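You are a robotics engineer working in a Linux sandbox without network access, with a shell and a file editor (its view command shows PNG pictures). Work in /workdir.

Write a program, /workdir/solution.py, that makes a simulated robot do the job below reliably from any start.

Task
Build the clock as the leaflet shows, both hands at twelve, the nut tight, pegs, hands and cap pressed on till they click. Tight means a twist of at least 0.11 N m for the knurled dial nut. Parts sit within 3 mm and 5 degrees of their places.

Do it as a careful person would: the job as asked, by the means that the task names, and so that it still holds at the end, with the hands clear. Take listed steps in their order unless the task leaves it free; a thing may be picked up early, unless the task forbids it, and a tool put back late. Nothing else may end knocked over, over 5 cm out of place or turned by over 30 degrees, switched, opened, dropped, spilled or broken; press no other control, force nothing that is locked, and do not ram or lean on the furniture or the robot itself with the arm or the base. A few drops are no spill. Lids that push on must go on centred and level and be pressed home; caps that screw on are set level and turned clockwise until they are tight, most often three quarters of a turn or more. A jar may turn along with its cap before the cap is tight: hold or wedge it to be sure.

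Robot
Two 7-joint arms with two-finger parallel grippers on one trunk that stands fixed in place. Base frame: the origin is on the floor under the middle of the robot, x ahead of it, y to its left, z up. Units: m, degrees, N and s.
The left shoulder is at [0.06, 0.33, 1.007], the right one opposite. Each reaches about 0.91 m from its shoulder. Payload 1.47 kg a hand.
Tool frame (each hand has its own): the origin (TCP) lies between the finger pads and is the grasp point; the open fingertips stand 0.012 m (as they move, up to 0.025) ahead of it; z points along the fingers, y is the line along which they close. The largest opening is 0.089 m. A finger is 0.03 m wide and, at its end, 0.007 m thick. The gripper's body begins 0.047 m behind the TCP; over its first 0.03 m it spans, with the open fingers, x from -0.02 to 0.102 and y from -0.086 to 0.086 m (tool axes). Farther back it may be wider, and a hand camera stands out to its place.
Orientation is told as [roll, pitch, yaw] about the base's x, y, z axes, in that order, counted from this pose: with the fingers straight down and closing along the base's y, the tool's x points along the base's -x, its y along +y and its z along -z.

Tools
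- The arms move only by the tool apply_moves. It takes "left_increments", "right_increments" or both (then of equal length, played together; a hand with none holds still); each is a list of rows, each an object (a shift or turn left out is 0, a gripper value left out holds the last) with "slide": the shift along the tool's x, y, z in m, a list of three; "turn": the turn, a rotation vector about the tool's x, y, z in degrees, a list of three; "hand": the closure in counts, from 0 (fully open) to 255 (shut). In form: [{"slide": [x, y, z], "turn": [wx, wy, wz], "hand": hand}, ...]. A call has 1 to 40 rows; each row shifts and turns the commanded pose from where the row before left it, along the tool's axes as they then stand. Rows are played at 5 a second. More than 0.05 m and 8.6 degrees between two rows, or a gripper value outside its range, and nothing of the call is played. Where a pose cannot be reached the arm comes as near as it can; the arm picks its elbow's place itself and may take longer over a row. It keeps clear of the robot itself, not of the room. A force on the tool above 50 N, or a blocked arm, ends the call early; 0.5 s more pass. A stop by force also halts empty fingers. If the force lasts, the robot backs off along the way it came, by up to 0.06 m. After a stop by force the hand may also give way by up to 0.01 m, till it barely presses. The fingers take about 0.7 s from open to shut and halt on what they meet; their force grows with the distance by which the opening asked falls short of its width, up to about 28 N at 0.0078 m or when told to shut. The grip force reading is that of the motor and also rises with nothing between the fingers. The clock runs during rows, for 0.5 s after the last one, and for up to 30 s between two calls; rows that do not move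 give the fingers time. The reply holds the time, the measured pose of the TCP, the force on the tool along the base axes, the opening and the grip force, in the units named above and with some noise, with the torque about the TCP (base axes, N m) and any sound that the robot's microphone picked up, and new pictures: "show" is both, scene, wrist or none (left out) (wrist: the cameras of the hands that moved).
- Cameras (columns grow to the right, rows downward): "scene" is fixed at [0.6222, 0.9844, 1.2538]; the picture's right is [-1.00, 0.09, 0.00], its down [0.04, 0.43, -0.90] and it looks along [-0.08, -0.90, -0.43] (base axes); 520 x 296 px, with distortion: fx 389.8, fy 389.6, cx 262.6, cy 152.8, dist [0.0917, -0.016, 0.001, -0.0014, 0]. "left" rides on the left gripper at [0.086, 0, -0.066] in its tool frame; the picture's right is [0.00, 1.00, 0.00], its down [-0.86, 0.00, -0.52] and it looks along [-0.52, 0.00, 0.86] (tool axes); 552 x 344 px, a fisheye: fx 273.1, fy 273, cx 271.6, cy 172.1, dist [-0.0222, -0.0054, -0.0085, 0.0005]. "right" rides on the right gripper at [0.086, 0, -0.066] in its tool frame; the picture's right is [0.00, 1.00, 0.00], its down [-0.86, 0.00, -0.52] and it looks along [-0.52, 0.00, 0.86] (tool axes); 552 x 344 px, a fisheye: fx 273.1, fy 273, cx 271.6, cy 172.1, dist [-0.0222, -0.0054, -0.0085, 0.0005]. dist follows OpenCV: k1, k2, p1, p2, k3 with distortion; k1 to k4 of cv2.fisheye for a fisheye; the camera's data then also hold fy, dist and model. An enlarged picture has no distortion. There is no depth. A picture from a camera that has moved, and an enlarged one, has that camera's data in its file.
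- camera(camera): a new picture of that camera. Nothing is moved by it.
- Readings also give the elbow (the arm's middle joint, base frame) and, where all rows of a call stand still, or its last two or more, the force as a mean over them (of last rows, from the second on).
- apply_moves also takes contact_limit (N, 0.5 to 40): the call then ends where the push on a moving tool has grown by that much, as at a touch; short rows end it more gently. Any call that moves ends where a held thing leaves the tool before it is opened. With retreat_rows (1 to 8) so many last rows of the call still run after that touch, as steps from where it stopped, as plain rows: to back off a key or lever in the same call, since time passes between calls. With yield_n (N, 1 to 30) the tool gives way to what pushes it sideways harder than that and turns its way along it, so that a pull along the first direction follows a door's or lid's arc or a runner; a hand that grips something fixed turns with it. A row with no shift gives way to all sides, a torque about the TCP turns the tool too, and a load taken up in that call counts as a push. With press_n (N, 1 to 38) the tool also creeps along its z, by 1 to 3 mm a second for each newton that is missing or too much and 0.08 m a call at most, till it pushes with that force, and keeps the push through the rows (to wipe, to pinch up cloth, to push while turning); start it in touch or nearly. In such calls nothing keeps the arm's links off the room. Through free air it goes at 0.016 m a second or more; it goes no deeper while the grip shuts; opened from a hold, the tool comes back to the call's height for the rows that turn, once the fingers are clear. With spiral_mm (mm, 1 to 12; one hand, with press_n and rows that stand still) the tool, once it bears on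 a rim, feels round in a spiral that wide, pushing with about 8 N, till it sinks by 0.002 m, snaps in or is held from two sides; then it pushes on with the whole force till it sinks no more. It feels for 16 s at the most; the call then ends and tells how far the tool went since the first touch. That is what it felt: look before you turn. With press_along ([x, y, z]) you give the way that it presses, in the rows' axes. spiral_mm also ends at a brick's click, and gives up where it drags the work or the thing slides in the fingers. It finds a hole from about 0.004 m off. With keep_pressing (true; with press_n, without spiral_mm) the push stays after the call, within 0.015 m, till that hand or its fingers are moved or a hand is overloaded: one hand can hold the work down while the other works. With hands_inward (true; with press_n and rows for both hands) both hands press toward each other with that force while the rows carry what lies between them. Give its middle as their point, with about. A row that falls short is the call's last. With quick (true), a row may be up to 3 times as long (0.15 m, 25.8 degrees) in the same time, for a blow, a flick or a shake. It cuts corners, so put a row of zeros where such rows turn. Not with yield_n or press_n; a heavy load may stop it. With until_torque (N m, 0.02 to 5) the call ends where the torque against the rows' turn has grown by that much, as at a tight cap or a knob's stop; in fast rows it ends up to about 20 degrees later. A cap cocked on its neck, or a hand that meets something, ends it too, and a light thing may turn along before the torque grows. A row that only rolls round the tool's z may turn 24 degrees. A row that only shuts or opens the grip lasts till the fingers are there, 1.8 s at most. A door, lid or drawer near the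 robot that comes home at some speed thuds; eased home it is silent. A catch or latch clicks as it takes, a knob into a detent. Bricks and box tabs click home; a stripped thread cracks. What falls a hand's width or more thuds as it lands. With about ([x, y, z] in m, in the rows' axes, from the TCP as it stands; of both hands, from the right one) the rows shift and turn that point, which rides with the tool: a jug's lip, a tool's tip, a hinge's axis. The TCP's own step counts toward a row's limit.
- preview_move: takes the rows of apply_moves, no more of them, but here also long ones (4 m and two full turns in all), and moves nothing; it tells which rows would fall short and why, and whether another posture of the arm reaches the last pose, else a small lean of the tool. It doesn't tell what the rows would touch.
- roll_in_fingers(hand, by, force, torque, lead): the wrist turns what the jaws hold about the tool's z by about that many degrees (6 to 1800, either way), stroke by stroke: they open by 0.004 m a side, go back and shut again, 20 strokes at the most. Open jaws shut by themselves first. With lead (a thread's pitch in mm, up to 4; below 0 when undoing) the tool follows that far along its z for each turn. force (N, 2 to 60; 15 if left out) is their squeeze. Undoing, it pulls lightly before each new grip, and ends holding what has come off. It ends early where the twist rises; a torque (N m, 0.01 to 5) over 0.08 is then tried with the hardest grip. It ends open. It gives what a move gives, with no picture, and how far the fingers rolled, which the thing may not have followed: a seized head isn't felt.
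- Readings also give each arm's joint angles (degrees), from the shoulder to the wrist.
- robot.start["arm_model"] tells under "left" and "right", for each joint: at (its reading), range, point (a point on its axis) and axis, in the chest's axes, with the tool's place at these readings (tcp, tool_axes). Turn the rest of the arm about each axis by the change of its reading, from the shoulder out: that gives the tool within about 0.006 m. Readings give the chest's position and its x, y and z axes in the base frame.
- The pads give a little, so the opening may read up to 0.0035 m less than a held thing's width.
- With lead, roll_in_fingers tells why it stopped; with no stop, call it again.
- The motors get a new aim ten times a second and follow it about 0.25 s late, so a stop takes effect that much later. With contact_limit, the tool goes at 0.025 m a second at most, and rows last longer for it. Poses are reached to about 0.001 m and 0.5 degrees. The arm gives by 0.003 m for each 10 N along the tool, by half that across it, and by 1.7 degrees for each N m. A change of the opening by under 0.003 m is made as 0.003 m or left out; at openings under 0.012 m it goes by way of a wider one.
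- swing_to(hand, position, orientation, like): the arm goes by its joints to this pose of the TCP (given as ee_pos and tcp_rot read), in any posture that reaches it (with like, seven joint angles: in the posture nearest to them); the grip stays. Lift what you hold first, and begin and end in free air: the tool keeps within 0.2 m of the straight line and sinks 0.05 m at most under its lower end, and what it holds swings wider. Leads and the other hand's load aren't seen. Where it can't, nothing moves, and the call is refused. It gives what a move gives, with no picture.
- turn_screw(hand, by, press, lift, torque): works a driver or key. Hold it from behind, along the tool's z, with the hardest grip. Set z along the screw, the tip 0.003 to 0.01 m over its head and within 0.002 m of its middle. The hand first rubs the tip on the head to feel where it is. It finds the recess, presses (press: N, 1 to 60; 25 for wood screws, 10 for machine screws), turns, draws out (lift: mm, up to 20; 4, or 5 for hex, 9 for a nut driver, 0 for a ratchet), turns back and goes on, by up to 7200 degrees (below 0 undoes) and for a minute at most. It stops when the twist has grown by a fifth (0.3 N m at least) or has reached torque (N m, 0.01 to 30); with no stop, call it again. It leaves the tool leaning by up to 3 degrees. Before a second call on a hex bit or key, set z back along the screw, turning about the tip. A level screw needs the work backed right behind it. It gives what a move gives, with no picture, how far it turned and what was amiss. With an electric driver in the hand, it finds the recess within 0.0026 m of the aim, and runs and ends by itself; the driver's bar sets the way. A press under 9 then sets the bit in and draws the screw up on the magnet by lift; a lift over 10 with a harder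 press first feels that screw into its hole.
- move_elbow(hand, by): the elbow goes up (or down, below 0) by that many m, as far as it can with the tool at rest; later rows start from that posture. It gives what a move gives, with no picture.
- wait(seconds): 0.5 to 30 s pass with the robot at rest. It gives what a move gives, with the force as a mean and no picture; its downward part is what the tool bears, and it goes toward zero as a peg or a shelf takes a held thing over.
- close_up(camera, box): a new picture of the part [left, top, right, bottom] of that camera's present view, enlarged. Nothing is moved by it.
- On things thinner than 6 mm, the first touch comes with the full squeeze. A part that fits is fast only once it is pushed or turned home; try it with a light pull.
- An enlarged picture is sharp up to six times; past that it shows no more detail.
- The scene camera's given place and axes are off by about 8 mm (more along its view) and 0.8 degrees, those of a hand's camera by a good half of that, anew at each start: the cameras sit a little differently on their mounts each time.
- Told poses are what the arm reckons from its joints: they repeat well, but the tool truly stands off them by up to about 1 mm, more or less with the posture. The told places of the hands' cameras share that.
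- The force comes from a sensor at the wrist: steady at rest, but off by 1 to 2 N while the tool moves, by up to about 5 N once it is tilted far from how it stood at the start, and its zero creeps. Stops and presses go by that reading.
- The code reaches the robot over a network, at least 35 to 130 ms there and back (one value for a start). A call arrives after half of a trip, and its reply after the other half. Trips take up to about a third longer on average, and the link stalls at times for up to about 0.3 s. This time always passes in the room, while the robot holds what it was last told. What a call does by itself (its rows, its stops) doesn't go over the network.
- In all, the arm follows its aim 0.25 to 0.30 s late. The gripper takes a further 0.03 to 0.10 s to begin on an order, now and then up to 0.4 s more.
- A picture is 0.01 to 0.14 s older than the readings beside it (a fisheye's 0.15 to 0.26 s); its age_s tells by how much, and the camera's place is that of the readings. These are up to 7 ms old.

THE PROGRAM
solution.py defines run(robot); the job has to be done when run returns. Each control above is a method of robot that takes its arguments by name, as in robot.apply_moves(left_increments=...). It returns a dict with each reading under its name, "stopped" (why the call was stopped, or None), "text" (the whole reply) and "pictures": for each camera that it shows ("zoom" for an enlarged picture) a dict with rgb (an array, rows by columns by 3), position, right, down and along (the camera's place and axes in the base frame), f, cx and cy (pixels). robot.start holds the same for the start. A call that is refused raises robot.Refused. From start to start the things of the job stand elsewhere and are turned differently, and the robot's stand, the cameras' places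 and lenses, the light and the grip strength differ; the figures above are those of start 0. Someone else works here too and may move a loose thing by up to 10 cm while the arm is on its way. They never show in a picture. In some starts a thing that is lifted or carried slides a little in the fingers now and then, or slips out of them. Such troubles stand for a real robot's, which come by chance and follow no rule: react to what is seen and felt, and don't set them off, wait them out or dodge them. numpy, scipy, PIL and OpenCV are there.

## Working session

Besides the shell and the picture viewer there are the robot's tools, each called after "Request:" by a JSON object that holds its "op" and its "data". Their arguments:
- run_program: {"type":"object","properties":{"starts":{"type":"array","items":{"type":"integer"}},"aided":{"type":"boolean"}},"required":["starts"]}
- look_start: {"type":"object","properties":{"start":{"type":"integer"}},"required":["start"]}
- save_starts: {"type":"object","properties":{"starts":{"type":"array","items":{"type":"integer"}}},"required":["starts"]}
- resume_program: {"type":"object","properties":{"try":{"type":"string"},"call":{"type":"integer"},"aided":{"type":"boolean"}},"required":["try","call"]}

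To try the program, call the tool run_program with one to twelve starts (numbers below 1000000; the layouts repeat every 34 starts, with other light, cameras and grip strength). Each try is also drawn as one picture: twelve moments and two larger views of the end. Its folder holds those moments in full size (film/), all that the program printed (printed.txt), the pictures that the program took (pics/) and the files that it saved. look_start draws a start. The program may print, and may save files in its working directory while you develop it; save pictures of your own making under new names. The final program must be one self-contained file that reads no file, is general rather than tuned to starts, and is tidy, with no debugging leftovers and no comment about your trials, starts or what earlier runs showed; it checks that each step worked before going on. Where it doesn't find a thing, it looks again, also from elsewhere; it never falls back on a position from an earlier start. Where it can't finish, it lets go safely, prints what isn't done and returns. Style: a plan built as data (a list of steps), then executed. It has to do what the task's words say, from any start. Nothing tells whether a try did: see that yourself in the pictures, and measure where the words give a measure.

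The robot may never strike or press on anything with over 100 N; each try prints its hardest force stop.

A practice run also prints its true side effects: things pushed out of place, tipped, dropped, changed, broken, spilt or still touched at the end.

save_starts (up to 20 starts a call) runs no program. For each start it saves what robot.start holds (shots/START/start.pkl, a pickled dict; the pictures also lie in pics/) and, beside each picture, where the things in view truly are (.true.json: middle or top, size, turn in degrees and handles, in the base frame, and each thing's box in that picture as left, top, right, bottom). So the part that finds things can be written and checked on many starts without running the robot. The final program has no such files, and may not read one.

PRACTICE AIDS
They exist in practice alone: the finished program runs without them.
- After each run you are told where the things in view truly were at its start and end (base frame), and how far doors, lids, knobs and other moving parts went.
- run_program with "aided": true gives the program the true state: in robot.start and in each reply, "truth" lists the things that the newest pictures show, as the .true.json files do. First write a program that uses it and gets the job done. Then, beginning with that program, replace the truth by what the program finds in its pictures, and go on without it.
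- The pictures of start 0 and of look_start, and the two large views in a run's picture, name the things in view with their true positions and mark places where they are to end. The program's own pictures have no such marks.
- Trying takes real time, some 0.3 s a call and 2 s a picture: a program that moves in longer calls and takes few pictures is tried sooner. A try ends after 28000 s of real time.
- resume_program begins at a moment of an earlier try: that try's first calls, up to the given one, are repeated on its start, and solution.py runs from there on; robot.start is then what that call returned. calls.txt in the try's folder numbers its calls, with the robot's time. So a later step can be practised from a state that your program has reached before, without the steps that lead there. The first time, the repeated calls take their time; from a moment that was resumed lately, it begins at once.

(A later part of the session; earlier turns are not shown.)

```bash
cd /workdir && sed -n 1,330p src/f_steps.py
```

```text
# ---------------------------------------------------------------- the steps

class Step:
    """One step of the leaflet: a part is put in its place, seen to sit there, and made fast."""

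    kind, seat = None, 0.0         # the kind of part, and the height of its underside in the clock
    travel = 0.0                   # how much higher it may sit until it is made fast
    lows, tilts = (1.2, 3.0, 4.5), (32, 42, 22, 52)

    def __init__(self, bench):
        self.bench, self.arm = bench, bench.right
        self.part = self.kind and self.kind(bench.mm)

    def attempt(self, again):
        if not (again and self.part and self.sits()):
            self.place()
            if not self.sits():
                raise Trouble("the part does not sit in its place")
        self.bench.left.grip = self.bench.right.grip = None
        self.fasten()

    def place(self):
        raise NotImplementedError

    def fasten(self):
        pass

    def give_up(self):
        """Puts down what is still held."""
        for arm in self.bench.arms:
            if arm.grip:
                self.bench.lay_down(arm, *self.bench.free_room(arm))

    def home(self, arm):
        """The part's pose in the finished clock."""
        return self.bench.on_clock(arm, self.seat)

    def goal(self, arm, grip, home):
        return grip.tool(home) if self.part.keyed else grip.upright(home.p, arm.bearing(home.p))

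    def can_place(self, arm, grip):
        goal = self.goal(arm, grip, self.home(arm))
        return arm.reaches(goal + [0.004, 0, -0.01]) and arm.reaches(goal + [0.004, 0, 0.07])

    def stances(self, arm, pose):
        """How high on the part the pads' corners may stand (mm), and how the tool may lean."""
        return self.lows, self.tilts

    def grips(self, arm, pose):
        """The grips with which this arm can take the part from its pose into the clock."""
        if not is_upright(pose):
            return []
        heading = heading_of(pose.R[:, 0]) if self.part.keyed else arm.bearing(pose.p)
        return [grip for grip in upright_grips(self.part, pose, heading, *self.stances(arm, pose))
                if self.can_place(arm, grip)]

    def take(self):
        self.arm = self.bench.take(self.part, self.grips)
        return self.arm

    def is_seen(self, part, lifts=(0.0,)):
        """Looks whether the part is in its place, or higher by one of the lifts; a soft one may hang askew."""
        self.bench.sight_clock(self.arm)
        home = self.home(self.arm)
        view = self.arm.view(home.p, part.extent + 0.01)
        pose, quality = max((part.fit([view], home + lift * part.mm * UP, (1, 1, 3, 0, 0, 4)) for lift in lifts),
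                            key=lambda fit: fit[1])
        log('sits', pstr(home.inverse() @ pose), round(quality, 2), round(part.likeness([view], pose), 1))
        show(view, [part.solid(pose)], 'sits')
        self.turned = home.turn_to(pose)[2]
        return (quality > 0.4 or part.soft and part.convinces([view], pose)) and apart(pose.p, home.p) < 2.5 * MM

    def sits(self):
        return self.is_seen(self.part, {0.0, self.travel / 2, self.travel})


class FindCase(Step):
    """The case stays where it stands; it serves to calibrate the cameras."""

    def place(self):
        for arm in (self.bench.left, self.bench.right):
            self.bench.calibrate_arm(arm)

    def sits(self):
        return np.linalg.norm(self.bench.left.clock.p - self.bench.right.clock.p) < 4 * MM


class SurveyPegs(Step):
    """A look over the pegs tells where their tray is, and the shades of their paints in this light."""

    def place(self):
        bench, self.shades = self.bench, {"orange": [], "teal": []}
        for shift in [(-0.06, -0.28), (-0.06, -0.36), (-0.06, -0.18), (0.03, -0.3)]:
            spot = bench.middle + [*shift, 0]
            arm, view = bench.overview(spot)
            show(view, [], 'over')
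            for colour, shades in self.shades.items():
                peg = Peg(bench.mm, colour)
                poses = sorted((pose for _, pose in bench.spot(arm, view, peg, spot)),
                               key=lambda pose: -peg.likeness([view], pose))
                shades += [view.shade_at(pose(circle(3, peg.height / 2) * bench.mm)) for pose in poses[:3]]
            if self.sits():
                for arm in bench.arms:
                    arm.shades.update({colour: tuple(np.median(shades, axis=0))
                                       for colour, shades in self.shades.items()})
                log('shades', {colour: np.round(shades, 2).tolist() for colour, shades in self.shades.items()})
                return

    def sits(self):
        return min(len(shades) for shades in self.shades.values()) >= 5


class ClearRoundCase(Step):
    """Small parts that lie where the dial will overhang are moved to a free place."""

    def strays(self):
        bench = self.bench
        arm, view = bench.overview(bench.right.clock.p + [0, -0.1, 0])
        return [(part, pose.p) for part in (Peg(bench.mm, "teal"), Peg(bench.mm, "orange"), Cap(bench.mm))
                for doubts, pose in bench.spot(arm, view, part, bench.right.clock.p + [0, -0.1, 0])
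                if doubts < 1 and 72 < apart(pose.p, arm.clock.p) / bench.mm < DIAL_RADIUS + 24]

    def place(self):
        bench, self.moved = self.bench, self.strays()
        for part, spot in self.moved:
            found = bench.inspect(bench.right, part, spot)
            if found:
                bench.relocate(bench.right, part, *found)

    def sits(self):
        return not (self.moved and self.strays())


class FitMovement(Step):
    kind, seat = Movement, POCKET_FLOOR

    def grips(self, arm, pose):
        width, heading = self.part.width * self.part.mm, heading_of(pose.R[:, 0])
        grips = [Grip(self.part, pose, pinch(pose.p + low * MM * UP, heading, tilt, width, back * MM),
                      width, 10 * MM, abs(tilt - 30) / 100 + (low - 7.5) / 5)
                 for tilt, back in ((12, 13), (20, 10), (28, 7.5), (34, 7.5), (40, 7.5)) for low in (7.5, 9.5)]
        return [grip for grip in grips if self.can_place(arm, grip)]

    def draw_out(self, arm, shaft, pose):
        """Draws the movement by its shaft from under the dial to the nearest free place."""
        bench, width = self.bench, shaft.width * shaft.mm
        chart, room = bench.free_room(arm)
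        worth = (np.minimum(room, 0.034) + np.minimum(bench.beyond_dial(chart.grid), 0.062)
                 - 0.1 * apart(chart.grid, pose.p))
        way = (chart.grid.reshape(-1, 3)[np.argmax(worth)] - pose.p) * [1, 1, 0]
        log('draw out', mm3(way))
        tool = pinch(pose.p + 41 * shaft.mm * UP, arm.bearing(pose.p), 30, width)
        bench.pick(arm, Grip(shaft, pose, tool, width, 10 * MM), 8 * MM)
        arm.shift(way, step=4 * MM, contact_limit=4)
        arm.lower(arm.pose + -0.016 * UP)
        bench.laid[shaft.name] = arm.pose(arm.grip.held.p)
        bench.release(arm)

    def uncover(self):
        """Sees to it that the movement does not lie under the rim of the waiting dial."""
        bench, shaft, arm = self.bench, Shaft(self.bench.mm), self.bench.find_dial()
        view, clear, before = arm.view(bench.dial.p, 0.18), 45 * bench.mm, bench.dial.p + [-0.11, -0.04, 0]
        if any(doubts < 1 and bench.beyond_dial(pose.p) > clear
               for doubts, pose in bench.spot(*bench.overview(before), self.part, before)):
            return
        chart = Chart(view, Pose(bench.on_table(arm, bench.dial.p, 30)), 0.16, 0.5 * MM)
        spots = blobs(chart, view.tint("yellow"), 1.5 * MM, 0.15, 0.008)
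        for spot in [spot for spot in spots if MM < bench.beyond_dial(spot) < clear][:5]:
            found = bench.inspect(bench.use(arm), shaft, spot)
            if found:
                return self.draw_out(arm, shaft, found[0])

    def place(self):
        if not self.bench.left.grip:
            self.uncover()
        bench, arm = self.bench, self.take()
        bench.travel(arm, arm.grip.tool(self.home(arm)) + arm.clock.R @ [-0.03, 0, 0.06])
        if not bench.see_clock(arm, arm.view(bench.on_clock(arm, CASE_TOP).p, 0.11)):
            raise Trouble("the case is not where it was")
        bench.look_in_hand(arm, self.part, (2, 2, 0.3, 0.3, 1, 1))
        goal = arm.grip.tool(self.home(arm))
        bench.travel(arm, goal + 0.035 * UP, rest=0)
        if arm.lower(goal + 0.015 * UP, 4, 4 * MM) > 2 * MM:
            raise Trouble("the case is not where it was")
        bench.feel_in(arm, goal + -2 * MM * UP, 0.016, 4.5 * MM, 1.2 * MM)
        bench.release(arm)
        bench.landmark = self.part, self.seat


class Threaded(Step):
    """A part that goes over the shaft."""

    rest, slack = 0.0, 0.0         # how far above its seat it is let down to, and how much higher it may stick

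    def over_shaft(self):
        """Brings the part over the shaft's tip; returns the tool's pose with the part at home."""
        bench, arm = self.bench, self.take()
        above = (SHAFT_TIP + 8 - self.seat) * bench.mm * UP
        goal = self.goal(arm, arm.grip, self.home(arm))
        bench.travel(arm, goal + (above + 0.03 * np.cross(goal.R[:, 1], UP) + 0.011 * self.part.keyed * goal.R[:, 1]))
        foot = bench.find_shaft(arm)
        self.look_in_hand(arm)
        goal = self.goal(arm, arm.grip, self.home(arm) + (foot - arm.clock.p))
        arm.move(goal + above, step=0.015)
        return goal

    def look_in_hand(self, arm):
        self.bench.look_in_hand(arm, self.part, (2, 2, 0.3, 0.5, 2, 3))

    def thread(self):
        goal, mm = self.over_shaft(), self.bench.mm
        start = (SHAFT_TIP + 2.5 - self.seat - self.rest) * mm
        return self.bench.feel_in(self.arm, goal + self.rest * mm * UP, start, self.slack * mm, 0.8 * MM)

    def place(self):
        self.thread()
        self.bench.release(self.arm, 9 * MM)


class FitWasher(Threaded):
    def stances(self, arm, pose):
        """Off its pin, a washer is held only if the pads' corners touch the floor just beyond its middle."""
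        if abs(pose.p[2] - self.bench.on_clock(arm, PIN_TOP).p[2]) < 3.5 * MM:
            return self.lows, self.tilts
        return (-1.5,), (52, 60, 42), -1.8 * MM


class FitRubberWasher(FitWasher):
    kind, seat, rest, slack, travel = RubberWasher, MOVEMENT_TOP, 9.0, 9.0, 14.0
    lows, tilts = (-2.5,), (45, 52)

    def look_in_hand(self, arm):
        pass

    def fasten(self):
        """Rubber clings to the thread, so the fingers, astride the shaft, slide it down."""
        bench, opening = self.bench, 13.5 * MM
        arm = self.arm = bench.arm_for(self.arm.clock.p)
        top = bench.on_clock(arm, self.seat + self.part.height).p
        for tilt in range(0, 40, 2):
            goal = pinch(top, arm.bearing(top), tilt, opening, back=(15 if tilt == 0 else 6) * MM)
            if arm.reaches(goal + -3 * MM * UP):
                break
        bench.travel(arm, goal + 0.05 * UP, opening=opening)
        arm.settle(goal + 0.042 * UP, 0.5 * MM, 3)
        arm.lower(goal + -1.5 * MM * UP, 4, 2.5 * MM)
        log('ram', tilt, mm3(arm.pose.p - goal.p))
        arm.rise(0.06)
        if not self.is_seen(self.part):
            raise Trouble("the rubber washer is not down")


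class FitDial(Step):
    """The left hand takes the dial by its near rim; the right hand's camera guides it over the shaft."""

    kind, seat = Dial, CASE_TOP

    def at_rim(self, rim, heading, lever, lifted, pitch, opening, gap=0.0):
        """The tool's pose, pitched down, with its lower finger under the rim; the dial is lifted about a pivot."""
        R, way = lean(heading, 90 - pitch) @ spin(UP, -90), level(heading)
        edge = rim + lever * (way - spin(np.cross(UP, way), lifted) @ way)
        across = spin(np.cross(UP, way), pitch) @ UP
        return Pose(edge + (opening / 2 - gap) * across + (0.016 - tip_reach(opening)) * R[:, 2], R)

    def lift(self, arm):
        bench, thickness = self.bench, self.part.thickness * self.bench.mm
        bench.find_dial()
        heading = heading_of(bench.dial.R[:, 0])
        pose = Pose(bench.on_table(arm, bench.dial.p, self.part.rests[0]), spin(UP, heading))
        rim, lever = pose.p - DIAL_RADIUS * bench.mm * level(heading), (DIAL_RADIUS + 35) * bench.mm
        first = self.at_rim(rim, heading, lever, 0, 35, 0.026, 0.004)
        before = first + -0.03 * level(heading)
        bench.travel(bench.use(arm), before + 0.03 * UP, opening=0.026)
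        if arm.move(before, first, step=4 * MM, contact_limit=4)["stopped"]:
            arm.shift(-0.03 * level(heading), step=0.01)
            raise Trouble("something is in the way of the dial")
        angles = [(16 * share, 35 - 19 * share) for share in np.linspace(0, 1, 13)]
        slants = np.radians([pitch - lifted for lifted, pitch in angles])
        openings = 0.004 + (0.016 * np.sin(slants) + thickness) / np.cos(slants)
        rows = arm.rows([self.at_rim(rim, heading, lever, *angle, opening)
                         for angle, opening in zip(angles, openings)], 0.05, 8)
        for row, opening in list(zip(rows, openings))[::4]:
            row["hand"] = arm.counts(opening)
        arm.play(rows)
        arm.move(self.at_rim(rim, heading, lever, 16, 16, thickness), opening=0, rest=4)
        log('dial grip', 'w %.1f' % (arm.opening * 1000), arm.force, arm.joints)
        pivot = rim + lever * level(heading)
        arm.grip = Grip(self.part, pose.turned(np.cross(UP, level(heading)), 16, pivot), arm.pose, thickness, 0)
        arm.shift(0.06 * UP, step=8 * MM)
        bench.check_hold(arm)

    def watch(self, arm, eye):
        """Corrects the dial's pose in the fingers by the other hand's camera."""
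        view = eye.view(self.bench.on_clock(eye, 40).p, 0.125)
        seen = self.part.fit_holes(view, arm.pose @ arm.grip.held)
        log('watch', pstr((arm.pose @ arm.grip.held).inverse() @ seen))
        show(view, [self.part.solid(seen)], 'watch')
        arm.grip.held = arm.pose.inverse() @ seen

    def place(self):
        bench, arm, eye = self.bench, self.bench.left, self.bench.right
        if not arm.grip:
            self.lift(arm)
        bench.sight_clock(eye)
        middle = bench.on_clock(eye, 35).p
        bench.look_from(eye, middle, 0.28, 45, 8, turn=75 - eye.bearing(middle))
        eye.jaws(0)
        if not bench.see_clock(eye, eye.view(middle, 0.125)):
            raise Trouble("the case is not where it was")
        goal = lambda height: arm.grip.tool(bench.on_clock(eye, height) @ Pose(R=spin([0, 1, 0], 10)))
        arm.move(goal(95), goal(70), step=0.025, rest=3)
        log('dial over', arm.joints)
        for _ in range(2):
            self.watch(arm, eye)
            arm.settle(goal(62), 0.3 * MM, 5)
        bench.feel_in(arm, goal(48), 14 * bench.mm, 2 * MM, 1.5 * MM)
        self.watch(arm, eye)
        bench.feel_in(arm, goal(35.5), 12.5 * bench.mm, 2 * MM, 0.7 * MM)
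        view = eye.view(middle, 0.125)
        log('hanger %.2f' % hanger_shown(view, eye.clock, bench.mm))
        show(view, [], 'hanger')
        if hanger_shown(view, eye.clock, bench.mm) < 0.15:
            raise Trouble("the case is not where it was")
        bench.face, bench.landmark, bench.dial = DIAL_TOP, (Sleeve(bench.mm), 0.0), None
        self.ease_down(arm, 10, 160 * bench.mm)

    def ease_down(self, arm, slope, lever):
        """The fingers open and sink from under the rim of the sloping dial, whose far side bears already."""
```

```bash
cd /workdir && sed -n 330,610p src/f_steps.py
```

```text
        """The fingers open and sink from under the rim of the sloping dial, whose far side bears already."""
        heading = heading_of(arm.pose.R[:, 2])
        rim = arm.pose.p - self.at_rim(np.zeros(3), heading, lever, slope, slope, arm.grip.width).p
        arm.grip = None
        for lifted, pitch, opening in ((9.5, 12, 0.010), (7, 22, 0.022), (3, 30, 0.036), (-1, 35, 0.044)):
            arm.move(self.at_rim(rim, heading, lever, lifted, pitch, opening), opening=opening, step=3 * MM, sweep=2)
        back = arm.pose + -0.04 * level(heading)
        arm.move(back, back + 0.1 * UP, step=0.01)

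    def sits(self):
        bench, eye = self.bench, self.bench.right
        if bench.face != DIAL_TOP:
            return False
        view = bench.sight_clock(eye)
        off = self.home(eye).inverse() @ self.part.fit_holes(view, self.home(eye))
        log('sits', pstr(off))
        return np.linalg.norm(off.p) < 3 * MM and np.linalg.norm(Pose().turn_to(off)) < 2

    def give_up(self):
        arm = self.bench.left
        if arm.grip:
            self.bench.park(arm)
            arm.lower(arm.grip.tool(arm.grip.source), 3, 3 * MM)
            self.ease_down(arm, 16, (DIAL_RADIUS + 35) * self.bench.mm)


class Pressed(Step):
    """A part that is pushed home till it clicks: in the grip first, and then with the fingertips."""

    astride, clicked = 0.0, False

    def press_in_grip(self, height):
        arm, arm.clicked = self.arm, False
        point, arm.grip = arm.grip.held.p, None
        arm.press(26, height + 2 * MM, point)
        self.bench.release(arm)
        self.clicked = arm.clicked

    def fasten(self):
        if not self.clicked:
            arm = self.arm = self.bench.arm_for(self.home(self.arm).p)
            arm.clicked, top = False, self.home(arm).p + self.part.height * self.bench.mm * UP
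            height = self.bench.push_home(arm, top, self.astride, self.travel * self.bench.mm)
            self.clicked = arm.clicked or -3 * MM < height < -1.0 * MM
            if not (self.clicked and self.sits()):
                raise Trouble(f"the {self.part.name} has not clicked")


class FitPeg(Pressed):
    lows, tilts, travel = (2.0,), (25, 35, 45, 55), Peg.stem

    def __init__(self, bench, colour, hour):
        super().__init__(bench)
        self.part, self.hour = Peg(bench.mm, colour), hour

    def home(self, arm):
        return Pose(self.bench.hole(arm, self.hour))

    def tilt_for(self, arm):
        """The least lean with which an arm reaches the hole; None if it does not."""
        home, width = self.home(arm), self.part.width * self.part.mm
        return next((tilt for tilt in range(30, 61, 5) if self.can_place(
            arm, Grip(self.part, home, pinch(home.p, arm.bearing(home.p), tilt, width), width, 0))), None)

    def grips(self, arm, pose):
        if abs(pose.R[2, 2]) < 0.15 and self.tilt_for(self.bench.other(arm)):
            return stem_grips(self.part, pose)
        return super().grips(arm, pose)

    def place(self):
        bench, arm, stem = self.bench, self.take(), Peg.stem * self.bench.mm
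        if arm.grip.width < Peg.radius * bench.mm:
            arm = self.arm = bench.hand_over(arm, self.tilt_for(bench.other(arm)))
        hole = self.home(arm).p
        bench.travel(arm, self.goal(arm, arm.grip, Pose(hole)) + (0.033 * UP - 0.02 * level(arm.bearing(hole))))
        view = arm.view(hole, 0.03)
        holes = dark_holes(Chart(view, Pose(hole), 0.01, 0.15 * MM), 2.9 * bench.mm)
        log('hole', mm3(holes - hole))
        show(view, [], 'hole')
        if not len(holes):
            raise Trouble(f"the hole at {self.hour} is not where it was")
        bench.look_in_hand(arm, Crown(self.part), (2, 2, 0.3, 1, 1, 0))
        goal = self.goal(arm, arm.grip, Pose(holes[0]))
        beside = goal + 5.5 * MM * unit((arm.clock.p - hole) * [1, 1, 0])
        arm.move(beside + (stem + 6 * MM) * UP, step=0.01)
        face = arm.lower(beside)
        log('face %.1f' % ((face - stem) * 1000))
        arm.rise(2 * MM)
        self.press_in_grip(bench.feel_in(arm, goal, face + 2 * MM, face - 0.9 * MM, 2 * MM))

    def fasten(self):
        super().fasten()
        self.bench.pegs[self.hour] = self.part.colour
        self.bench.laid.pop(self.part.name, None)


class FitBrassWasher(FitWasher):
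    kind, seat, rest, slack = BrassWasher, DIAL_TOP, 4.6, 2.5
    lows, tilts = (-3.0,), (35, 45, 52)

    def sits(self):
        return self.is_seen(Gleam(self.part))


class FitNut(Threaded):
    kind, seat, rest, slack = Nut, 29.0, 1.0, 5.5
    twist = 0.13                   # N m, to be read at least
    missing = False                # from above the washer looks like the nut; the fingers tell them apart

    def place(self):
        self.missing = False
        super().place()

    def sits(self):
        return not self.missing and self.is_seen(Gleam(self.part))

    def at_nut(self, arm, turn, tilt):
        """The tool's pose with the TCP on the shaft and the fingertips on the dial beside the nut."""
        foot = self.bench.on_clock(arm, DIAL_TOP).p
        pose = Pose(foot, lean(arm.bearing(foot) + turn, tilt))
        return pose + (foot[2] - lowest(pose, finger_boxes(self.part.width * self.part.mm))) * UP

    def turn(self, arm, angles, **options):
        """Turns clockwise about the shaft, pushing down so that the case stays put."""
        down = -arm.pose.R.T @ UP
        return arm.play([{"turn": (angle * down).tolist()} for angle in angles],
                        press_n=7, press_along=down.tolist(), **options)

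    @staticmethod
    def idle_twist(arm):
        """What the wrist reads with nothing to turn."""
        readings = []
        for _ in range(6):
            arm.pause()
            readings.append(arm.moment[2])
        return np.mean(readings)

    def try_twist(self, arm, idle):
        """Turns on in small steps until the pads slip; returns the twist that the nut took."""
        twists = []
        for _ in range(14):
            self.turn(arm, (2.5, 0, 0, 0), keep_pressing=True)
            twists.append(arm.moment[2] - idle)
            if len(twists) > 4 and not 0.06 < np.mean(twists[-3:]) < 0.19:
                break
        log('twists', np.round(twists, 2))
        return np.mean(twists[-min(6, len(twists) - 2):])

    def fasten(self):
        bench = self.bench
        arm = self.arm = bench.arm_for(self.arm.clock.p)
        opening = self.part.width * bench.mm + 8 * MM
        bench.sight_clock(arm)
        tilt = next((tilt for tilt in range(6, 40, 2) if arm.reaches(self.at_nut(arm, 60, tilt) + [0.004, 0, -0.008])
                     and arm.reaches(self.at_nut(arm, -60, tilt) + [0.004, 0, -0.008])), 40)
        start, stiff = self.at_nut(arm, 60, tilt), False
        bench.travel(arm, start + 0.04 * UP, opening=opening)
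        arm.settle(start + 0.02 * UP, 0.4 * MM, 3)
        face = arm.lower(start + -4 * MM * UP, 3, 2.5 * MM) - 4 * MM
        log('face %.1f' % (face * 1000))
        if face > 3 * MM:
            raise Trouble("the nut is not where it was")
        start += (face + 2 * MM) * UP
        for stroke in range(36):
            arm.settle(start, 0.35 * MM, 3)
            idle = self.idle_twist(arm) if stiff else 0.0
            arm.jaws(0)
            if arm.opening < opening - 0.012:
                self.missing = stroke == 0
                raise Trouble("the nut is not in the fingers")
            tight = stiff and self.try_twist(arm, idle) > self.twist
            stiff = not stiff and bool(self.turn(arm, [5] * 24, until_torque=0.11)["stopped"])
            log('stroke', tilt, stiff, tight, arm.moment, mm3(arm.pose.p - start.p))
            arm.pause()
            arm.jaws(opening)
            if tight:
                return arm.rise(0.05)
            arm.move(start + MM * UP, rest=0)
        raise Trouble("the nut does not get tight")


class FitHand(Threaded, Pressed):
    astride = 7 * MM

    def place(self):
        height, arm = self.thread(), self.arm
        self.look_in_hand(arm)
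        hand = arm.pose @ arm.grip.held
        log('askew %.1f' % hand.turn_to(arm.clock)[2])
        if abs(hand.turn_to(arm.clock)[2]) > 1.5:
            arm.move(arm.pose.turned(UP, hand.turn_to(arm.clock)[2], hand.p), sweep=2)
        self.press_in_grip(height)

    def fasten(self):
        super().fasten()
        self.bench.landmark = self.part, self.seat
        if abs(self.turned) > 5.5:
            raise Trouble(f"the {self.part.name} does not point at twelve")


class FitHourHand(FitHand):
    kind, seat, slack, travel = HourHand, 38.0, 5.5, 7.0


class FitMinuteHand(FitHand):
    kind, seat, slack, travel = MinuteHand, 45.4, 9.0, 13.0


class FitCap(Threaded, Pressed):
    kind, seat, travel = Cap, 52.3, 7.0

    def look_in_hand(self, arm):
        self.bench.look_in_hand(arm, Crown(self.part), (2, 2, 0.3, 1, 1, 0))

    def place(self):
        goal, arm = self.over_shaft(), self.arm
        beside = goal + 4.2 * self.bench.mm * goal.R[:, 1]
        arm.settle(beside + 0.01 * UP, 0.4 * MM, 3)
        tip = arm.lower(beside)
        log('tip %.1f' % (tip * 1000))
        arm.rise(2 * MM)
        self.press_in_grip(self.bench.feel_in(arm, goal, tip + 2 * MM, tip - 1.2 * MM, 0.9 * MM))


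# ---------------------------------------------------------------- the job

PLAN = [
    ("find the case", FindCase),
    ("look over the pegs", SurveyPegs),
    ("clear the table round the case", ClearRoundCase),
    ("put the movement in the case", FitMovement),
    ("put the rubber washer on the shaft", FitRubberWasher),
    ("put the dial on", FitDial),
    *[(f"press an orange peg in at {hour}", FitPeg, "orange", hour) for hour in (12, 3, 6, 9)],
    *[(f"press a teal peg in at {hour}", FitPeg, "teal", hour) for hour in (1, 2, 4, 5, 7, 8, 10, 11)],
    ("put the brass washer on the shaft", FitBrassWasher),
    ("screw the nut tight", FitNut),
    ("press the hour hand on at twelve", FitHourHand),
    ("press the minute hand on at twelve", FitMinuteHand),
    ("press the cap on", FitCap),
]
TRIES = 8


def succeeds(robot, action, *details):
    try:
        action(*details)
        return True
    except (Trouble, robot.Refused) as trouble:
        log('TROUBLE', trouble)
        print("  trouble:", trouble)
        return False


def carry_out(robot, step):
    """Does a step, again if need be, or else lets go safely; tells whether it is done."""
    for count in range(TRIES):
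        if succeeds(robot, step.attempt, count > 0):
            return True
        any(succeeds(robot, step.bench.recover) for _ in range(3))
    succeeds(robot, step.give_up)
    return False


def run(robot):
    bench, left_over = Bench(robot), []
    for name, kind, *details in PLAN:
        if left_over or not carry_out(robot, kind(bench, *details)):
            left_over.append(name)
    for arm in bench.arms:
        succeeds(robot, bench.park, arm)
    print("Not done: " + "; ".join(left_over) if left_over else "The clock is built.")
```

```bash
cd /workdir && cat src/a_core.py
```

```text
"""Builds the toy clock of the leaflet with two arms and their hand cameras."""
from contextlib import suppress
from itertools import product

import cv2
import numpy as np
from scipy.ndimage import binary_erosion, binary_fill_holes, binary_opening, distance_transform_edt, map_coordinates
from scipy.optimize import least_squares
from scipy.spatial.transform import Rotation

MM = 0.001
UP = np.array([0.0, 0.0, 1.0])
FINGERS_DOWN = np.diag([-1.0, 1.0, -1.0])
WIDEST = 0.0888


class Trouble(Exception):
    """Something did not work out; the step may be tried again."""


class OutOfSight(Trouble):
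    """No camera can be brought over a place."""


# ---------------------------------------------------------------- geometry

def unit(v):
    v = np.asarray(v, float)
    return v / np.linalg.norm(v)


def spin(axis, degrees):
    return Rotation.from_rotvec(unit(axis) * np.radians(degrees)).as_matrix()


def level(heading):
    """The horizontal unit vector with this heading."""
    return np.array([np.cos(np.radians(heading)), np.sin(np.radians(heading)), 0.0])


def heading_of(v):
    return np.degrees(np.arctan2(v[1], v[0]))


def apart(a, b):
    """The distance between points, seen from above."""
    return np.linalg.norm((a - b)[..., :2], axis=-1)


def wrap(degrees, period=360.0):
    return (degrees + period / 2) % period - period / 2


def angle_between(a, b):
    return np.degrees(np.arccos(np.clip(unit(a) @ unit(b), -1, 1)))


def lean(heading, tilt):
    """Tool axes with the camera's side toward the heading and the fingers leaning that way."""
    return spin(UP, heading + 180) @ spin([0, 1, 0], tilt) @ FINGERS_DOWN


def axes_about(z, x=(1.0, 0.0, 0.0)):
    """Axes with the given z, and x as near as can be to the given one."""
    z = unit(z)
    y = np.cross(z, x)
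    y = unit(y if np.linalg.norm(y) > 1e-6 else np.cross(z, [0.0, 1.0, 0.0]))
    return np.column_stack([np.cross(y, z), y, z])


def circle(radius, height=0.0, count=36):
    a = np.arange(count) * 2 * np.pi / count
    return np.column_stack([radius * np.cos(a), radius * np.sin(a), np.full(count, height)])


def cylinder(radius, low, high):
    return np.vstack([circle(radius, low), circle(radius, high)])


def block(xs, ys, zs):
    return np.array([[x, y, z] for x in xs for y in ys for z in zs], float)


class Pose:
    """A place and three axes."""

    def __init__(self, p=(0.0, 0.0, 0.0), R=None):
        self.p = np.array(p, float)
        self.R = np.eye(3) if R is None else np.array(R, float)

    def __call__(self, points):
        return self.p + np.asarray(points, float) @ self.R.T

    def __matmul__(self, other):
        return Pose(self(other.p), self.R @ other.R)

    def __add__(self, shift):
        return Pose(self.p + shift, self.R)

    def local(self, points):
        return (np.asarray(points, float) - self.p) @ self.R

    def inverse(self):
        return Pose(-self.p @ self.R, self.R.T)

    def nudged(self, change):
        """Shifted and turned along its own axes by six numbers (m, rad)."""
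        return self @ Pose(change[:3], Rotation.from_rotvec(change[3:6]).as_matrix())

    def turned(self, axis, degrees, about):
        R = spin(axis, degrees)
        return Pose(about + R @ (self.p - about), R @ self.R)

    def turn_to(self, other):
        """The rotation vector (degrees, own axes) that leads to the other pose."""
        return Rotation.from_matrix(self.R.T @ other.R).as_rotvec(degrees=True)


def tip_reach(opening):
    """How far the fingertips stand ahead of the TCP: they swing on 55 mm links."""
    return np.sqrt(0.055 ** 2 - (opening / 2 - 0.009) ** 2) - 0.0299


def finger_boxes(opening):
    """The two fingers as boxes in the tool's frame: lowest and highest corner of each."""
    boxes = MM * np.array([[[-16, 0, -11], [16, 7, 0]], [[-16, 0, -40], [16, 8, -11]],
                           [[-9, 0, -70], [9, 13, -10.5]]]) + [0, opening / 2, tip_reach(opening)]
    return np.vstack([boxes, np.sort(boxes * [1, -1, 1], axis=1)])


def hand_boxes(opening):
    """The whole hand as boxes in the tool's frame: fingers, their links, body, camera and wrist."""
    links = MM * np.array([[[-17, 0, -55], [17, 21, -38]], [[-19, 0, -75], [19, 37, -52]],
                           [[-12, 0, -100], [12, 53, -61]]]) + [0, opening / 2, tip_reach(opening)]
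    body = MM * np.array([[[-21, -53, -120], [28, 53, -47]], [[-58, -42, -150], [45, 42, -82]],
                          [[0, -48, -105], [112, 48, -62]], [[-46, -46, -300], [46, 46, -120]]])
    return np.vstack([finger_boxes(opening), links, np.sort(links * [1, -1, 1], axis=1), body])


def gap_to_boxes(points, boxes):
    """How far the nearest of the points is from any of the boxes; below 0 inside one."""
    beyond = np.maximum(boxes[:, 0] - points[:, None], points[:, None] - boxes[:, 1])
    gaps = np.linalg.norm(np.maximum(beyond, 0), axis=2) + np.minimum(beyond.max(axis=2), 0)
    return gaps.min(initial=1.0)


def lowest(pose, boxes):
    """The height of the lowest corner of boxes that ride with a pose."""
    return pose.p[2] + (boxes * pose.R[2]).min(axis=1).sum(axis=1).min()


# ---------------------------------------------------------------- pictures

# Colours as (red - green, green - blue) over the brightest channel.
PALETTE = {"grey": (0.0, 0.0), "wood": (0.19, 0.21), "orange": (0.41, 0.28), "yellow": (0.21, 0.48),
           "red": (0.54, 0.0), "teal": (-0.52, -0.02), "blue": (-0.23, -0.34)}


def told_pose(picture):
    axes = np.column_stack([picture["right"], picture["down"], picture["along"]])
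    return Pose(picture["position"], Rotation.from_matrix(axes).as_matrix())


class View:
    """An enlarged picture, the place of its camera, and the hands that stand in its way."""

    def __init__(self, picture, pose, grey=1.0, hands=(), shades=PALETTE):
        self.rgb = (np.asarray(picture["rgb"]) / grey).astype(np.float32)
        self.f = picture["f"]
        self.c = np.array([picture["cx"], picture["cy"]], float)
        self.pose, self.hands, self.shades, self.tints = pose, list(hands), shades, {}
        smooth = cv2.GaussianBlur(self.rgb, (0, 0), 0.9)
        self.light = np.log(smooth.mean(axis=2) + 15.0)
        self.warmth = np.log(smooth[..., :2].sum(axis=2) + 30.0) - 0.6 * np.log(smooth[..., 2] + 15.0)
        self.chroma = -np.diff(smooth, axis=2) / (smooth.max(axis=2, keepdims=True) + 12.0)

    def tint(self, colour, rivals=tuple(PALETTE)):
        """For each pixel 1 at this colour, falling to 0 at any of the others."""
        shade = self.shades[colour]
        if (shade, rivals) not in self.tints:
            gaps = {name: np.subtract(shade, PALETTE[name]) for name in rivals if name != colour}
            shares = [(self.chroma - PALETTE[name]) @ gap / (gap @ gap) for name, gap in gaps.items()]
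            self.tints[shade, rivals] = np.clip(np.min(shares, axis=0), 0.0, 1.0).astype(np.float32)
        return self.tints[shade, rivals]

    def shade_at(self, points):
        return [np.median(sample(self.chroma[..., channel], self.pixels(points))) for channel in (0, 1)]

    def colourful(self):
        """1 where something stands on the grey of the table and the trays."""
        return (np.linalg.norm(self.chroma, axis=2) > 0.14).astype(np.float32)

    def silhouette(self, pieces, margin):
        mask = np.zeros(self.light.shape, np.float32)
        width = max(1, int(2 * margin * self.scale_at(pieces[0].mean(axis=0))))
        for piece in pieces:
            hull = cv2.convexHull(np.round(self.pixels(piece)).astype(np.int32))
            cv2.polylines(cv2.fillConvexPoly(mask, hull, 1.0), [hull], True, 1.0, width)
        return mask

    def unhidden(self, points, margin=0.6 * MM):
        """Which of the points are in the picture and not behind a finger."""
        seen = self.shows(self.pixels(points), 4)
        for hand, opening in self.hands:
            eye = hand.local(self.pose.p)
            ray = hand.local(points) - eye
            for box in finger_boxes(opening) + [[-margin], [margin]]:
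                cuts = (box - eye) / np.where(ray == 0, 1e-9, ray)[..., None, :]
                enter, leave = cuts.min(axis=-2).max(axis=-1), cuts.max(axis=-2).min(axis=-1)
                seen &= (enter > leave) | (enter > 1) | (leave < 0)
        return seen

    def pixels(self, points, pose=None):
        d = (pose or self.pose).local(points)
        return self.c + self.f * d[..., :2] / np.maximum(d[..., 2:], 1e-3)

    def rays(self, pixels):
        d = (np.asarray(pixels, float) - self.c) / self.f
        return np.concatenate([d, np.ones_like(d[..., :1])], axis=-1) @ self.pose.R.T

    def on_plane(self, pixels, point, normal=UP):
        d = self.rays(pixels)
        return self.pose.p + d * ((point - self.pose.p) @ normal / (d @ normal))[..., None]

    def shows(self, pixels, margin=2):
        far = np.array(self.rgb.shape[1::-1]) - 1 - margin
        return np.all((pixels >= margin) & (pixels <= far), axis=-1)

    def scale_at(self, point):
        """Pixels per metre at a point."""
        return self.f / self.pose.local(point)[2]


class Chart:
    """A view redrawn on a plane: columns run along the plane's x, rows along its y."""

    def __init__(self, view, plane, half, pitch):
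        self.plane, self.pitch = plane, pitch
        self.middle = int(round(half / pitch))
        cells = np.arange(2 * self.middle + 1)
        self.grid = self.points(np.stack(np.meshgrid(cells, cells), axis=-1))
        source = view.pixels(self.grid)
        self.valid, self.source = view.shows(source).astype(np.float32), source.astype(np.float32)
        self.rgb = self.drawn(view.rgb)

    def drawn(self, field):
        return cv2.remap(field, self.source, None, cv2.INTER_LINEAR, borderMode=cv2.BORDER_REPLICATE)

    def points(self, cells):
        flat = (np.asarray(cells, float) - self.middle) * self.pitch
        return self.plane.p + flat @ self.plane.R[:, :2].T

    def cells(self, points):
        return self.plane.local(points)[..., :2] / self.pitch + self.middle

    def blurred(self, field, size):
        return cv2.GaussianBlur(field, (0, 0), size / self.pitch)


def sample(field, pixels):
    return map_coordinates(field, [pixels[..., 1], pixels[..., 0]], order=1, mode="nearest")


def falling_edges(field, pixels, normals, reach):
    """Where the field falls most steeply along each normal: the offsets and the slopes."""
    steps = np.arange(-reach - 1, reach + 1.01, 0.5)
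    profile = sample(field, pixels[:, None] + steps[None, :, None] * normals[:, None])
    slope = profile[:, :-2] - profile[:, 2:]
    best = np.argmax(slope[:, 1:-1] * (1 - 0.3 * (steps[2:-2] / reach) ** 2), axis=1) + 1
    a, b, c = (slope[np.arange(len(best)), best + k] for k in (-1, 0, 1))
    return steps[best + 1] + 0.5 * np.clip(0.5 * (a - c) / np.minimum(a - 2 * b + c, -1e-9), -1, 1), b


def peaks(field, above, apart):
    """Local maxima, the highest first, as (column, row)."""
    size = 2 * int(apart) + 1
    top = (field > above) & (field >= cv2.dilate(field, np.ones((size, size), np.uint8)))
    rows, columns = np.nonzero(top)
    return np.column_stack([columns, rows])[np.argsort(-field[rows, columns])].astype(float)


def outline(view, pieces, spacing):
    """Samples of the outline of some convex pieces: two corners and a share for each, and its normal."""
    hulls, ends, shares, normals, first = [], [], [], [], 0
    for piece in pieces:
        pixels = view.pixels(piece).astype(np.float32)
        order = cv2.convexHull(pixels, clockwise=False, returnPoints=False).ravel()
        sides = pixels[np.roll(order, -1)] - pixels[order]
        lengths = np.maximum(np.linalg.norm(sides, axis=1), 1e-6)
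        outward = sides @ [[0, -1], [1, 0]] / lengths[:, None]
        walk = np.arange(spacing / 2, lengths.sum(), spacing)
        side = np.searchsorted(np.cumsum(lengths), walk).clip(0, len(order) - 1)
        shares.append(1 - (np.cumsum(lengths)[side] - walk) / lengths[side])
        ends.append(first + np.column_stack([order[side], np.roll(order, -1)[side]]))
        normals.append(outward[side])
        hulls.append((outward, np.sum(outward * pixels[order], axis=1)))
        first += len(piece)
    owner = np.repeat(np.arange(len(pieces)), [len(share) for share in shares])
    ends, shares, normals = np.vstack(ends), np.concatenate(shares), np.vstack(normals)
    points = between(pieces, ends, shares)
    free, outside = view.unhidden(points), view.pixels(points) + 2.0 * normals
    for index, (outward, offsets) in enumerate(hulls):
        free &= (owner == index) | ((outside @ outward.T - offsets).max(axis=1) > 1.0)
    return ends[free], shares[free], normals[free]


def between(pieces, ends, shares):
    corners = np.vstack(pieces)
    return corners[ends[:, 0]] * (1 - shares[:, None]) + corners[ends[:, 1]] * shares[:, None]


def fit_outline(sights, guess, spread, reaches=(3.0, 1.5, 0.8, 0.5), steep=0.08):
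    """Fits a shape's numbers so that its outline lies where the pictures' fields fall off.

    Each sight is a view, a field in it and a function from the numbers to convex pieces; edges are
    sought within the reaches (mm). Returns the numbers and the share of the outline that lies on an edge.
    """
    count = len(guess)
    blurs = [0.0015 * np.linalg.norm(shape(guess)[0][0] - view.pose.p) for view, _, shape in sights]
    guess, spread = np.r_[guess, np.zeros(len(sights))], np.r_[spread, blurs]
    x = guess.copy()

    def misses(numbers):
        """How far the edges lie from the outline, which blur may swell a little in each sight."""
        return np.concatenate([np.zeros(0)] + [
            (np.sum((view.pixels(between(shape(numbers), ends, shares)) - pixels) * normals, axis=1)
             + numbers[count + index] * scale) / max(0.12 * MM * scale, 0.5)
            for index, view, shape, scale, ends, shares, normals, pixels in marks])

    for reach in reaches:
        marks, total = [], 0
        for index, (view, field, shape) in enumerate(sights):
            pieces = shape(x)
            scale = view.scale_at(pieces[0].mean(axis=0))
            size = np.ptp(view.pixels(np.vstack(pieces)), axis=0).max()
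            ends, shares, normals = outline(view, pieces, max(size / 40, 2.0))
            total += len(ends)
            if len(ends):
                pixels = view.pixels(between(pieces, ends, shares)) + x[count + index] * scale * normals
                offsets, slopes = falling_edges(field, pixels, normals, max(np.ceil(reach * MM * scale), 2))
                found = slopes > np.clip(0.3 * np.percentile(slopes, 80), 0.3 * steep, steep)
                marks.append((index, view, shape, scale, ends[found], shares[found], normals[found],
                              (pixels + offsets[:, None] * normals)[found]))
        for _ in range(3):
            miss = misses(x)
            slopes = np.column_stack([(misses(x + 1e-3 * step) - miss) / 1e-3 for step in np.diag(spread)])
            weights = 0.1 / (1 + (miss / max(1.5, 2.0 * reach)) ** 2)
            x = x - spread * np.linalg.solve(slopes.T @ (weights[:, None] * slopes) + np.eye(len(x)),
                                             slopes.T @ (weights * miss) + (x - guess) / spread)
    return x[:count], np.sum(np.abs(misses(x)) < 2.5) / max(total, 12)


# ---------------------------------------------------------------- the arms

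class Linkage:
    """The joints of one arm, to choose a posture with the elbow up."""

    def __init__(self, start, side):
        model, chest = start["arm_model"][side], np.array(start["chest position"])
        self.zero, self.limits = np.radians(model["at"]), np.radians(model["range"])
        self.points = np.array(model["point"]) + chest
        self.axes = np.array([unit(axis) for axis in model["axis"]])
        self.tool = Pose(model["tcp"] + chest, np.array(model["tool_axes"]).T)
        self.sense = np.array([-1, 1, -1, 1, -1, 1, -1]) if side == "left" else np.ones(7)

    def forward(self, joints):
        moved, points, axes = Pose(), [], []
        for point, axis, angle in zip(self.points, self.axes, joints - self.zero):
            points.append(moved(point))
            axes.append(moved.R @ axis)
            R = moved.R @ cv2.Rodrigues(axis * angle)[0]
            moved = Pose(points[-1] - R @ point, R)
        return moved @ self.tool, np.array(points), np.array(axes)

    def solve(self, goal, joints):
        for count in range(50):
            tool, points, axes = self.forward(joints)
            miss = np.r_[goal.p - tool.p, 0.3 * cv2.Rodrigues(goal.R @ tool.R.T)[0].ravel()]
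            jacobian = np.vstack([np.cross(axes, tool.p - points).T, 0.3 * axes.T])
            inverse = jacobian.T @ np.linalg.inv(jacobian @ jacobian.T + 1e-4 * np.eye(6))
            step = inverse @ miss
            if count < 35:
                step -= 0.5 * joints[2] * (np.eye(7) - inverse @ jacobian)[:, 2]
            step *= min(1.0, 0.3 / max(np.abs(step).max(), 1e-9))
            joints = np.clip(joints + step, self.limits[:, 0] + 0.03, self.limits[:, 1] - 0.03)
            if np.abs(step).max() < 1e-3:
                break
        return joints, np.linalg.norm(miss)

    def posture(self, goal):
        bearing = heading_of(goal.p - self.points[0])
        wrist = np.radians(wrap(bearing - heading_of(np.cross(UP, goal.R[:, 1]))))
        options = []
        for roll, bend in ((0, 1.0), (1.3, 0.8), (-1.3, 0.8), (0, -0.3)):
            seed = np.array([np.radians(bearing), 0.5, 0, 1.4, roll, bend,
                             np.clip(wrist - roll, -2.9, 2.9)])
            joints, miss = self.solve(goal, seed * self.sense)
            options.append((1000 * miss + 0.3 * abs(joints[4]) + abs(joints[2]), joints))
        return np.degrees(min(options, key=lambda option: option[0])[1])


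class Arm:
    """One arm with its gripper and its camera."""

    def __init__(self, robot, side):
        self.robot, self.side = robot, side
        self.linkage = Linkage(robot.start, side)
        self.shoulder = self.linkage.points[0]
        self.grip, self.clicked = None, False
        self.read(robot.start)
        self.lens = {key: robot.start["pictures"][side][key] for key in ("f", "cx", "cy", "dist")}
        self.frame_size = np.array(robot.start["pictures"][side]["rgb"].shape[1::-1])
        self.told_mounts = [self.pose.inverse() @ told_pose(robot.start["pictures"][side])]
        self.mount_error, self.grey, self.shades = np.zeros(6), np.ones(3), dict(PALETTE)

    def read(self, reply):
        if self.side + "_ee_pos" in reply:
            get = lambda name: np.array(reply[f"{self.side}_{name}"], float)
            turn = Rotation.from_euler("xyz", get("tcp_rot"), degrees=True).as_matrix()
            self.pose = Pose(get("ee_pos"), turn @ FINGERS_DOWN)
            self.force, self.moment = get("force"), get("moment")
            self.opening, self.squeeze = float(get("opening")), float(get("grasp_force"))
            self.joints = get("joint angles")
        self.clicked |= "snap" in reply["text"] or "click" in reply["text"]
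        return reply

    # -- reach

    def stretch(self, pose):
        """The distance from the shoulder to the wrist; the straight arm measures 0.649 m."""
        z = pose.R[:, 2]
        d = pose.p - 0.247 * z - self.shoulder
        return np.hypot(d @ z, np.linalg.norm(d - (d @ z) * z) - 0.076)

    def reaches(self, pose):
        return 0.25 < self.stretch(pose) < 0.632

    def can_take(self, pose):
        """Whether the joints allow the pose; slower to tell than the reach."""
        tool = self.linkage.forward(np.radians(self.linkage.posture(pose)))[0]
        return np.linalg.norm(tool.p - pose.p) < MM and np.linalg.norm(tool.turn_to(pose)) < 0.5

    def bearing(self, point):
        return heading_of(point - self.shoulder)

    # -- motion

    def swing(self, goal, floor):
        """Goes by the joints, elbow up, to a pose over the goal, with the hand above the floor all the way."""
        boxes = hand_boxes(self.opening)
        for spare in np.arange(0.01, 0.2, 0.02):
            if lowest(self.pose, boxes) < floor + spare - 0.005:
                self.shift((floor + spare - lowest(self.pose, boxes)) * UP, step=0.025, rest=0)
            end = goal + max(0.0, floor + spare - lowest(goal, boxes)) * UP
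            joints = self.linkage.posture(end)
            if all(lowest(self.linkage.forward(np.radians(angles))[0], boxes) > floor - 0.005
                   for angles in np.linspace(self.joints, joints, 12)):
                break
        stride = 160
        for _ in range(10):
            strides = np.ceil(np.abs(joints - self.joints).max() / stride)
            try:
                if strides <= 1:
                    return self.swing_to(end, joints)
                nearer = self.joints + (joints - self.joints) / strides
                self.swing_to(self.linkage.forward(np.radians(nearer))[0], nearer)
                stride = 160
            except self.robot.Refused:                 # a sharply bent wrist has to unfold a little first
                stride = 25
        raise Trouble(f"the {self.side} arm finds no way")

    def swing_to(self, pose, joints):
        turn = Rotation.from_matrix(pose.R @ FINGERS_DOWN).as_euler("xyz", degrees=True)
        return self.checked(self.robot.swing_to(hand=self.side, position=pose.p.tolist(),
                                                orientation=turn.tolist(), like=joints.tolist()))

    def rows(self, poses, step, sweep):
        rows, last = [], self.pose
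        for pose in poses:
            shift, turn = pose.p - last.p, last.turn_to(pose)
            count = int(max(1, np.ceil(np.linalg.norm(shift) / step),
                            np.ceil(np.linalg.norm(turn) / sweep)))
            axes = last.R
            for _ in range(count):
                rows.append({"slide": (shift @ axes / count).tolist(), "turn": (turn / count).tolist()})
                axes = axes @ Rotation.from_rotvec(turn / count, degrees=True).as_matrix()
            last = pose
        return rows

    def checked(self, reply, may_stop=False):
        self.read(reply)
        if "out of reach" in reply["text"]:
            raise Trouble(f"the {self.side} arm falls short")
        if reply["stopped"] and not (may_stop and "asked" in reply["stopped"]):
            raise Trouble(reply["stopped"])
        return reply

    def play(self, rows, **options):
        for first in range(0, len(rows), 40):
            reply = self.robot.apply_moves(**{self.side + "_increments": rows[first:first + 40]}, **options)
            if self.checked(reply, may_stop=bool(options))["stopped"]:
                break
        return reply

    def move(self, *poses, step=0.04, sweep=8.0, opening=None, rest=1, **options):
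        """Goes through the poses in straight lines and returns the reply."""
        rows = self.rows(poses, step, sweep) + [{"slide": [0, 0, 0]} for _ in range(rest)]
        if opening is not None:
            rows[0]["hand"] = self.counts(opening)
        return self.play(rows, **options)

    def shift(self, by, **options):
        return self.move(self.pose + by, **options)

    def pause(self):
        """Stands still for a fresh reading, and ends a push."""
        return self.move(self.pose)

    def settle(self, pose, within=0.25 * MM, tries=7):
        """Repeats a small move until the measured pose is the wanted one; height matters less."""
        for count in range(tries):
            miss = (pose.p - self.pose.p) * [1, 1, 0.5]
            if (np.linalg.norm(miss) < within * (1 + 0.1 * count)
                    and np.linalg.norm(self.pose.turn_to(pose)) < 0.45):
                break
            share = 0.6 if np.linalg.norm(miss) < MM else 1.0
            turn = np.radians(self.pose.turn_to(pose))
            self.move(self.pose.nudged(share * np.r_[self.pose.local(pose.p), turn]), step=0.005)

    def lower(self, goal, limit=2.5, step=1.5 * MM):
        """Goes down to the goal or to a touch; returns how far above the goal it ended."""
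        self.move(goal, step=step, contact_limit=limit)
        return self.pose.p[2] - goal.p[2]

    def rise(self, height):
        self.move(self.pose + min(height, 0.015) * UP, self.pose + height * UP, step=0.01)

    def give(self, load):
        """How far the aim must lie beyond the tool for it to push straight down with this load (N)."""
        return -load * MM * (UP + 0.44 * level(self.bearing(self.pose.p)))

    def press(self, most, travel, point):
        """Pushes down in steps until a click, keeping a point of the tool from wandering; returns its way down."""
        start, spot, idle, pushed = self.pose.p, self.pose(point), self.force, np.zeros(3)
        for _ in range(24):
            load, moved = self.force - idle, self.pose(point) - spot
            trace(round(load[2]), round(-1000 * moved[2], 1))
            if self.clicked or load[2] > most or -moved[2] > travel or np.linalg.norm(moved[:2]) > 3 * MM:
                break
            step = self.give(3.0) + (0.3 * load * MM - 0.6 * moved) * [1, 1, 0]
            self.shift(step, step=1.5 * MM)
            pushed += step
        log('press', traced(), mm3(moved), self.clicked)
        with suppress(Trouble):                        # a part that sits fast may hold the hand back
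            self.shift(self.pose.p - start - pushed, step=6 * MM)
        return -moved[2]

    @staticmethod
    def counts(opening):
        return int(np.clip(round(255 * (1 - opening / WIDEST)), 0, 255))

    def holds(self):
        """Whether the fingers still squeeze something of the gripped part's width; rubber is too soft to feel."""
        width, felt = self.grip.width, self.squeeze > 3 or self.grip.part.soft
        return felt and max(0.5 * width, width - 6 * MM) < self.opening < width + 3 * MM

    def jaws(self, opening, rest=1):
        return self.play([{"hand": self.counts(opening)}] + [{"slide": [0, 0, 0]}] * rest)

    # -- sight

    @property
    def told_mount(self):
        return Pose(np.mean([mount.p for mount in self.told_mounts], axis=0),
                    Rotation.from_matrix([mount.R for mount in self.told_mounts]).mean().as_matrix())

    @property
    def mount(self):
        """The camera's place on the tool."""
        return self.told_mount.nudged(self.mount_error)

    def picture(self, point, radius):
        """An enlarged picture of a ball about a point that is given in the tool's frame."""
        d = self.mount.local(point)
        off_axis = np.arctan2(np.hypot(d[0], d[1]), d[2])
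        bent = off_axis * (1 + np.polyval(np.r_[self.lens["dist"][::-1], 0], off_axis ** 2))
        middle = [self.lens["cx"], self.lens["cy"]] + self.lens["f"] * bent * unit(d[:2] + 1e-9)
        half = np.clip(self.lens["f"] * np.arctan2(radius, np.linalg.norm(d)), 40, 171)
        middle = np.clip(middle, half, self.frame_size - half)
        reply = self.robot.close_up(camera=self.side, box=np.r_[middle - half, middle + half].tolist())
        return reply["pictures"]["zoom"]

    def view(self, point, radius):
        picture = self.picture(self.pose.local(point), radius)
        return View(picture, told_pose(picture).nudged(self.mount_error), self.grey,
                    [(self.pose, self.opening)], self.shades)

    def hand_view(self, point, radius):
        """Like view, with the point and the result in the tool's frame."""
        return View(self.picture(point, radius), self.mount, self.grey, [(Pose(), self.opening)], self.shades)

    def aim(self, point, distance, heading, tilt=25.0, above=10.0, aside=0.0):
        """A pose that shows the point from this distance, so many degrees off the camera's axis."""
        R, mount = lean(heading, tilt), self.mount
        sight = mount.R @ spin([1, 0, 0], above) @ spin([0, 1, 0], aside) @ UP
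        return Pose(point - R @ (mount.p + distance * sight), R)
```

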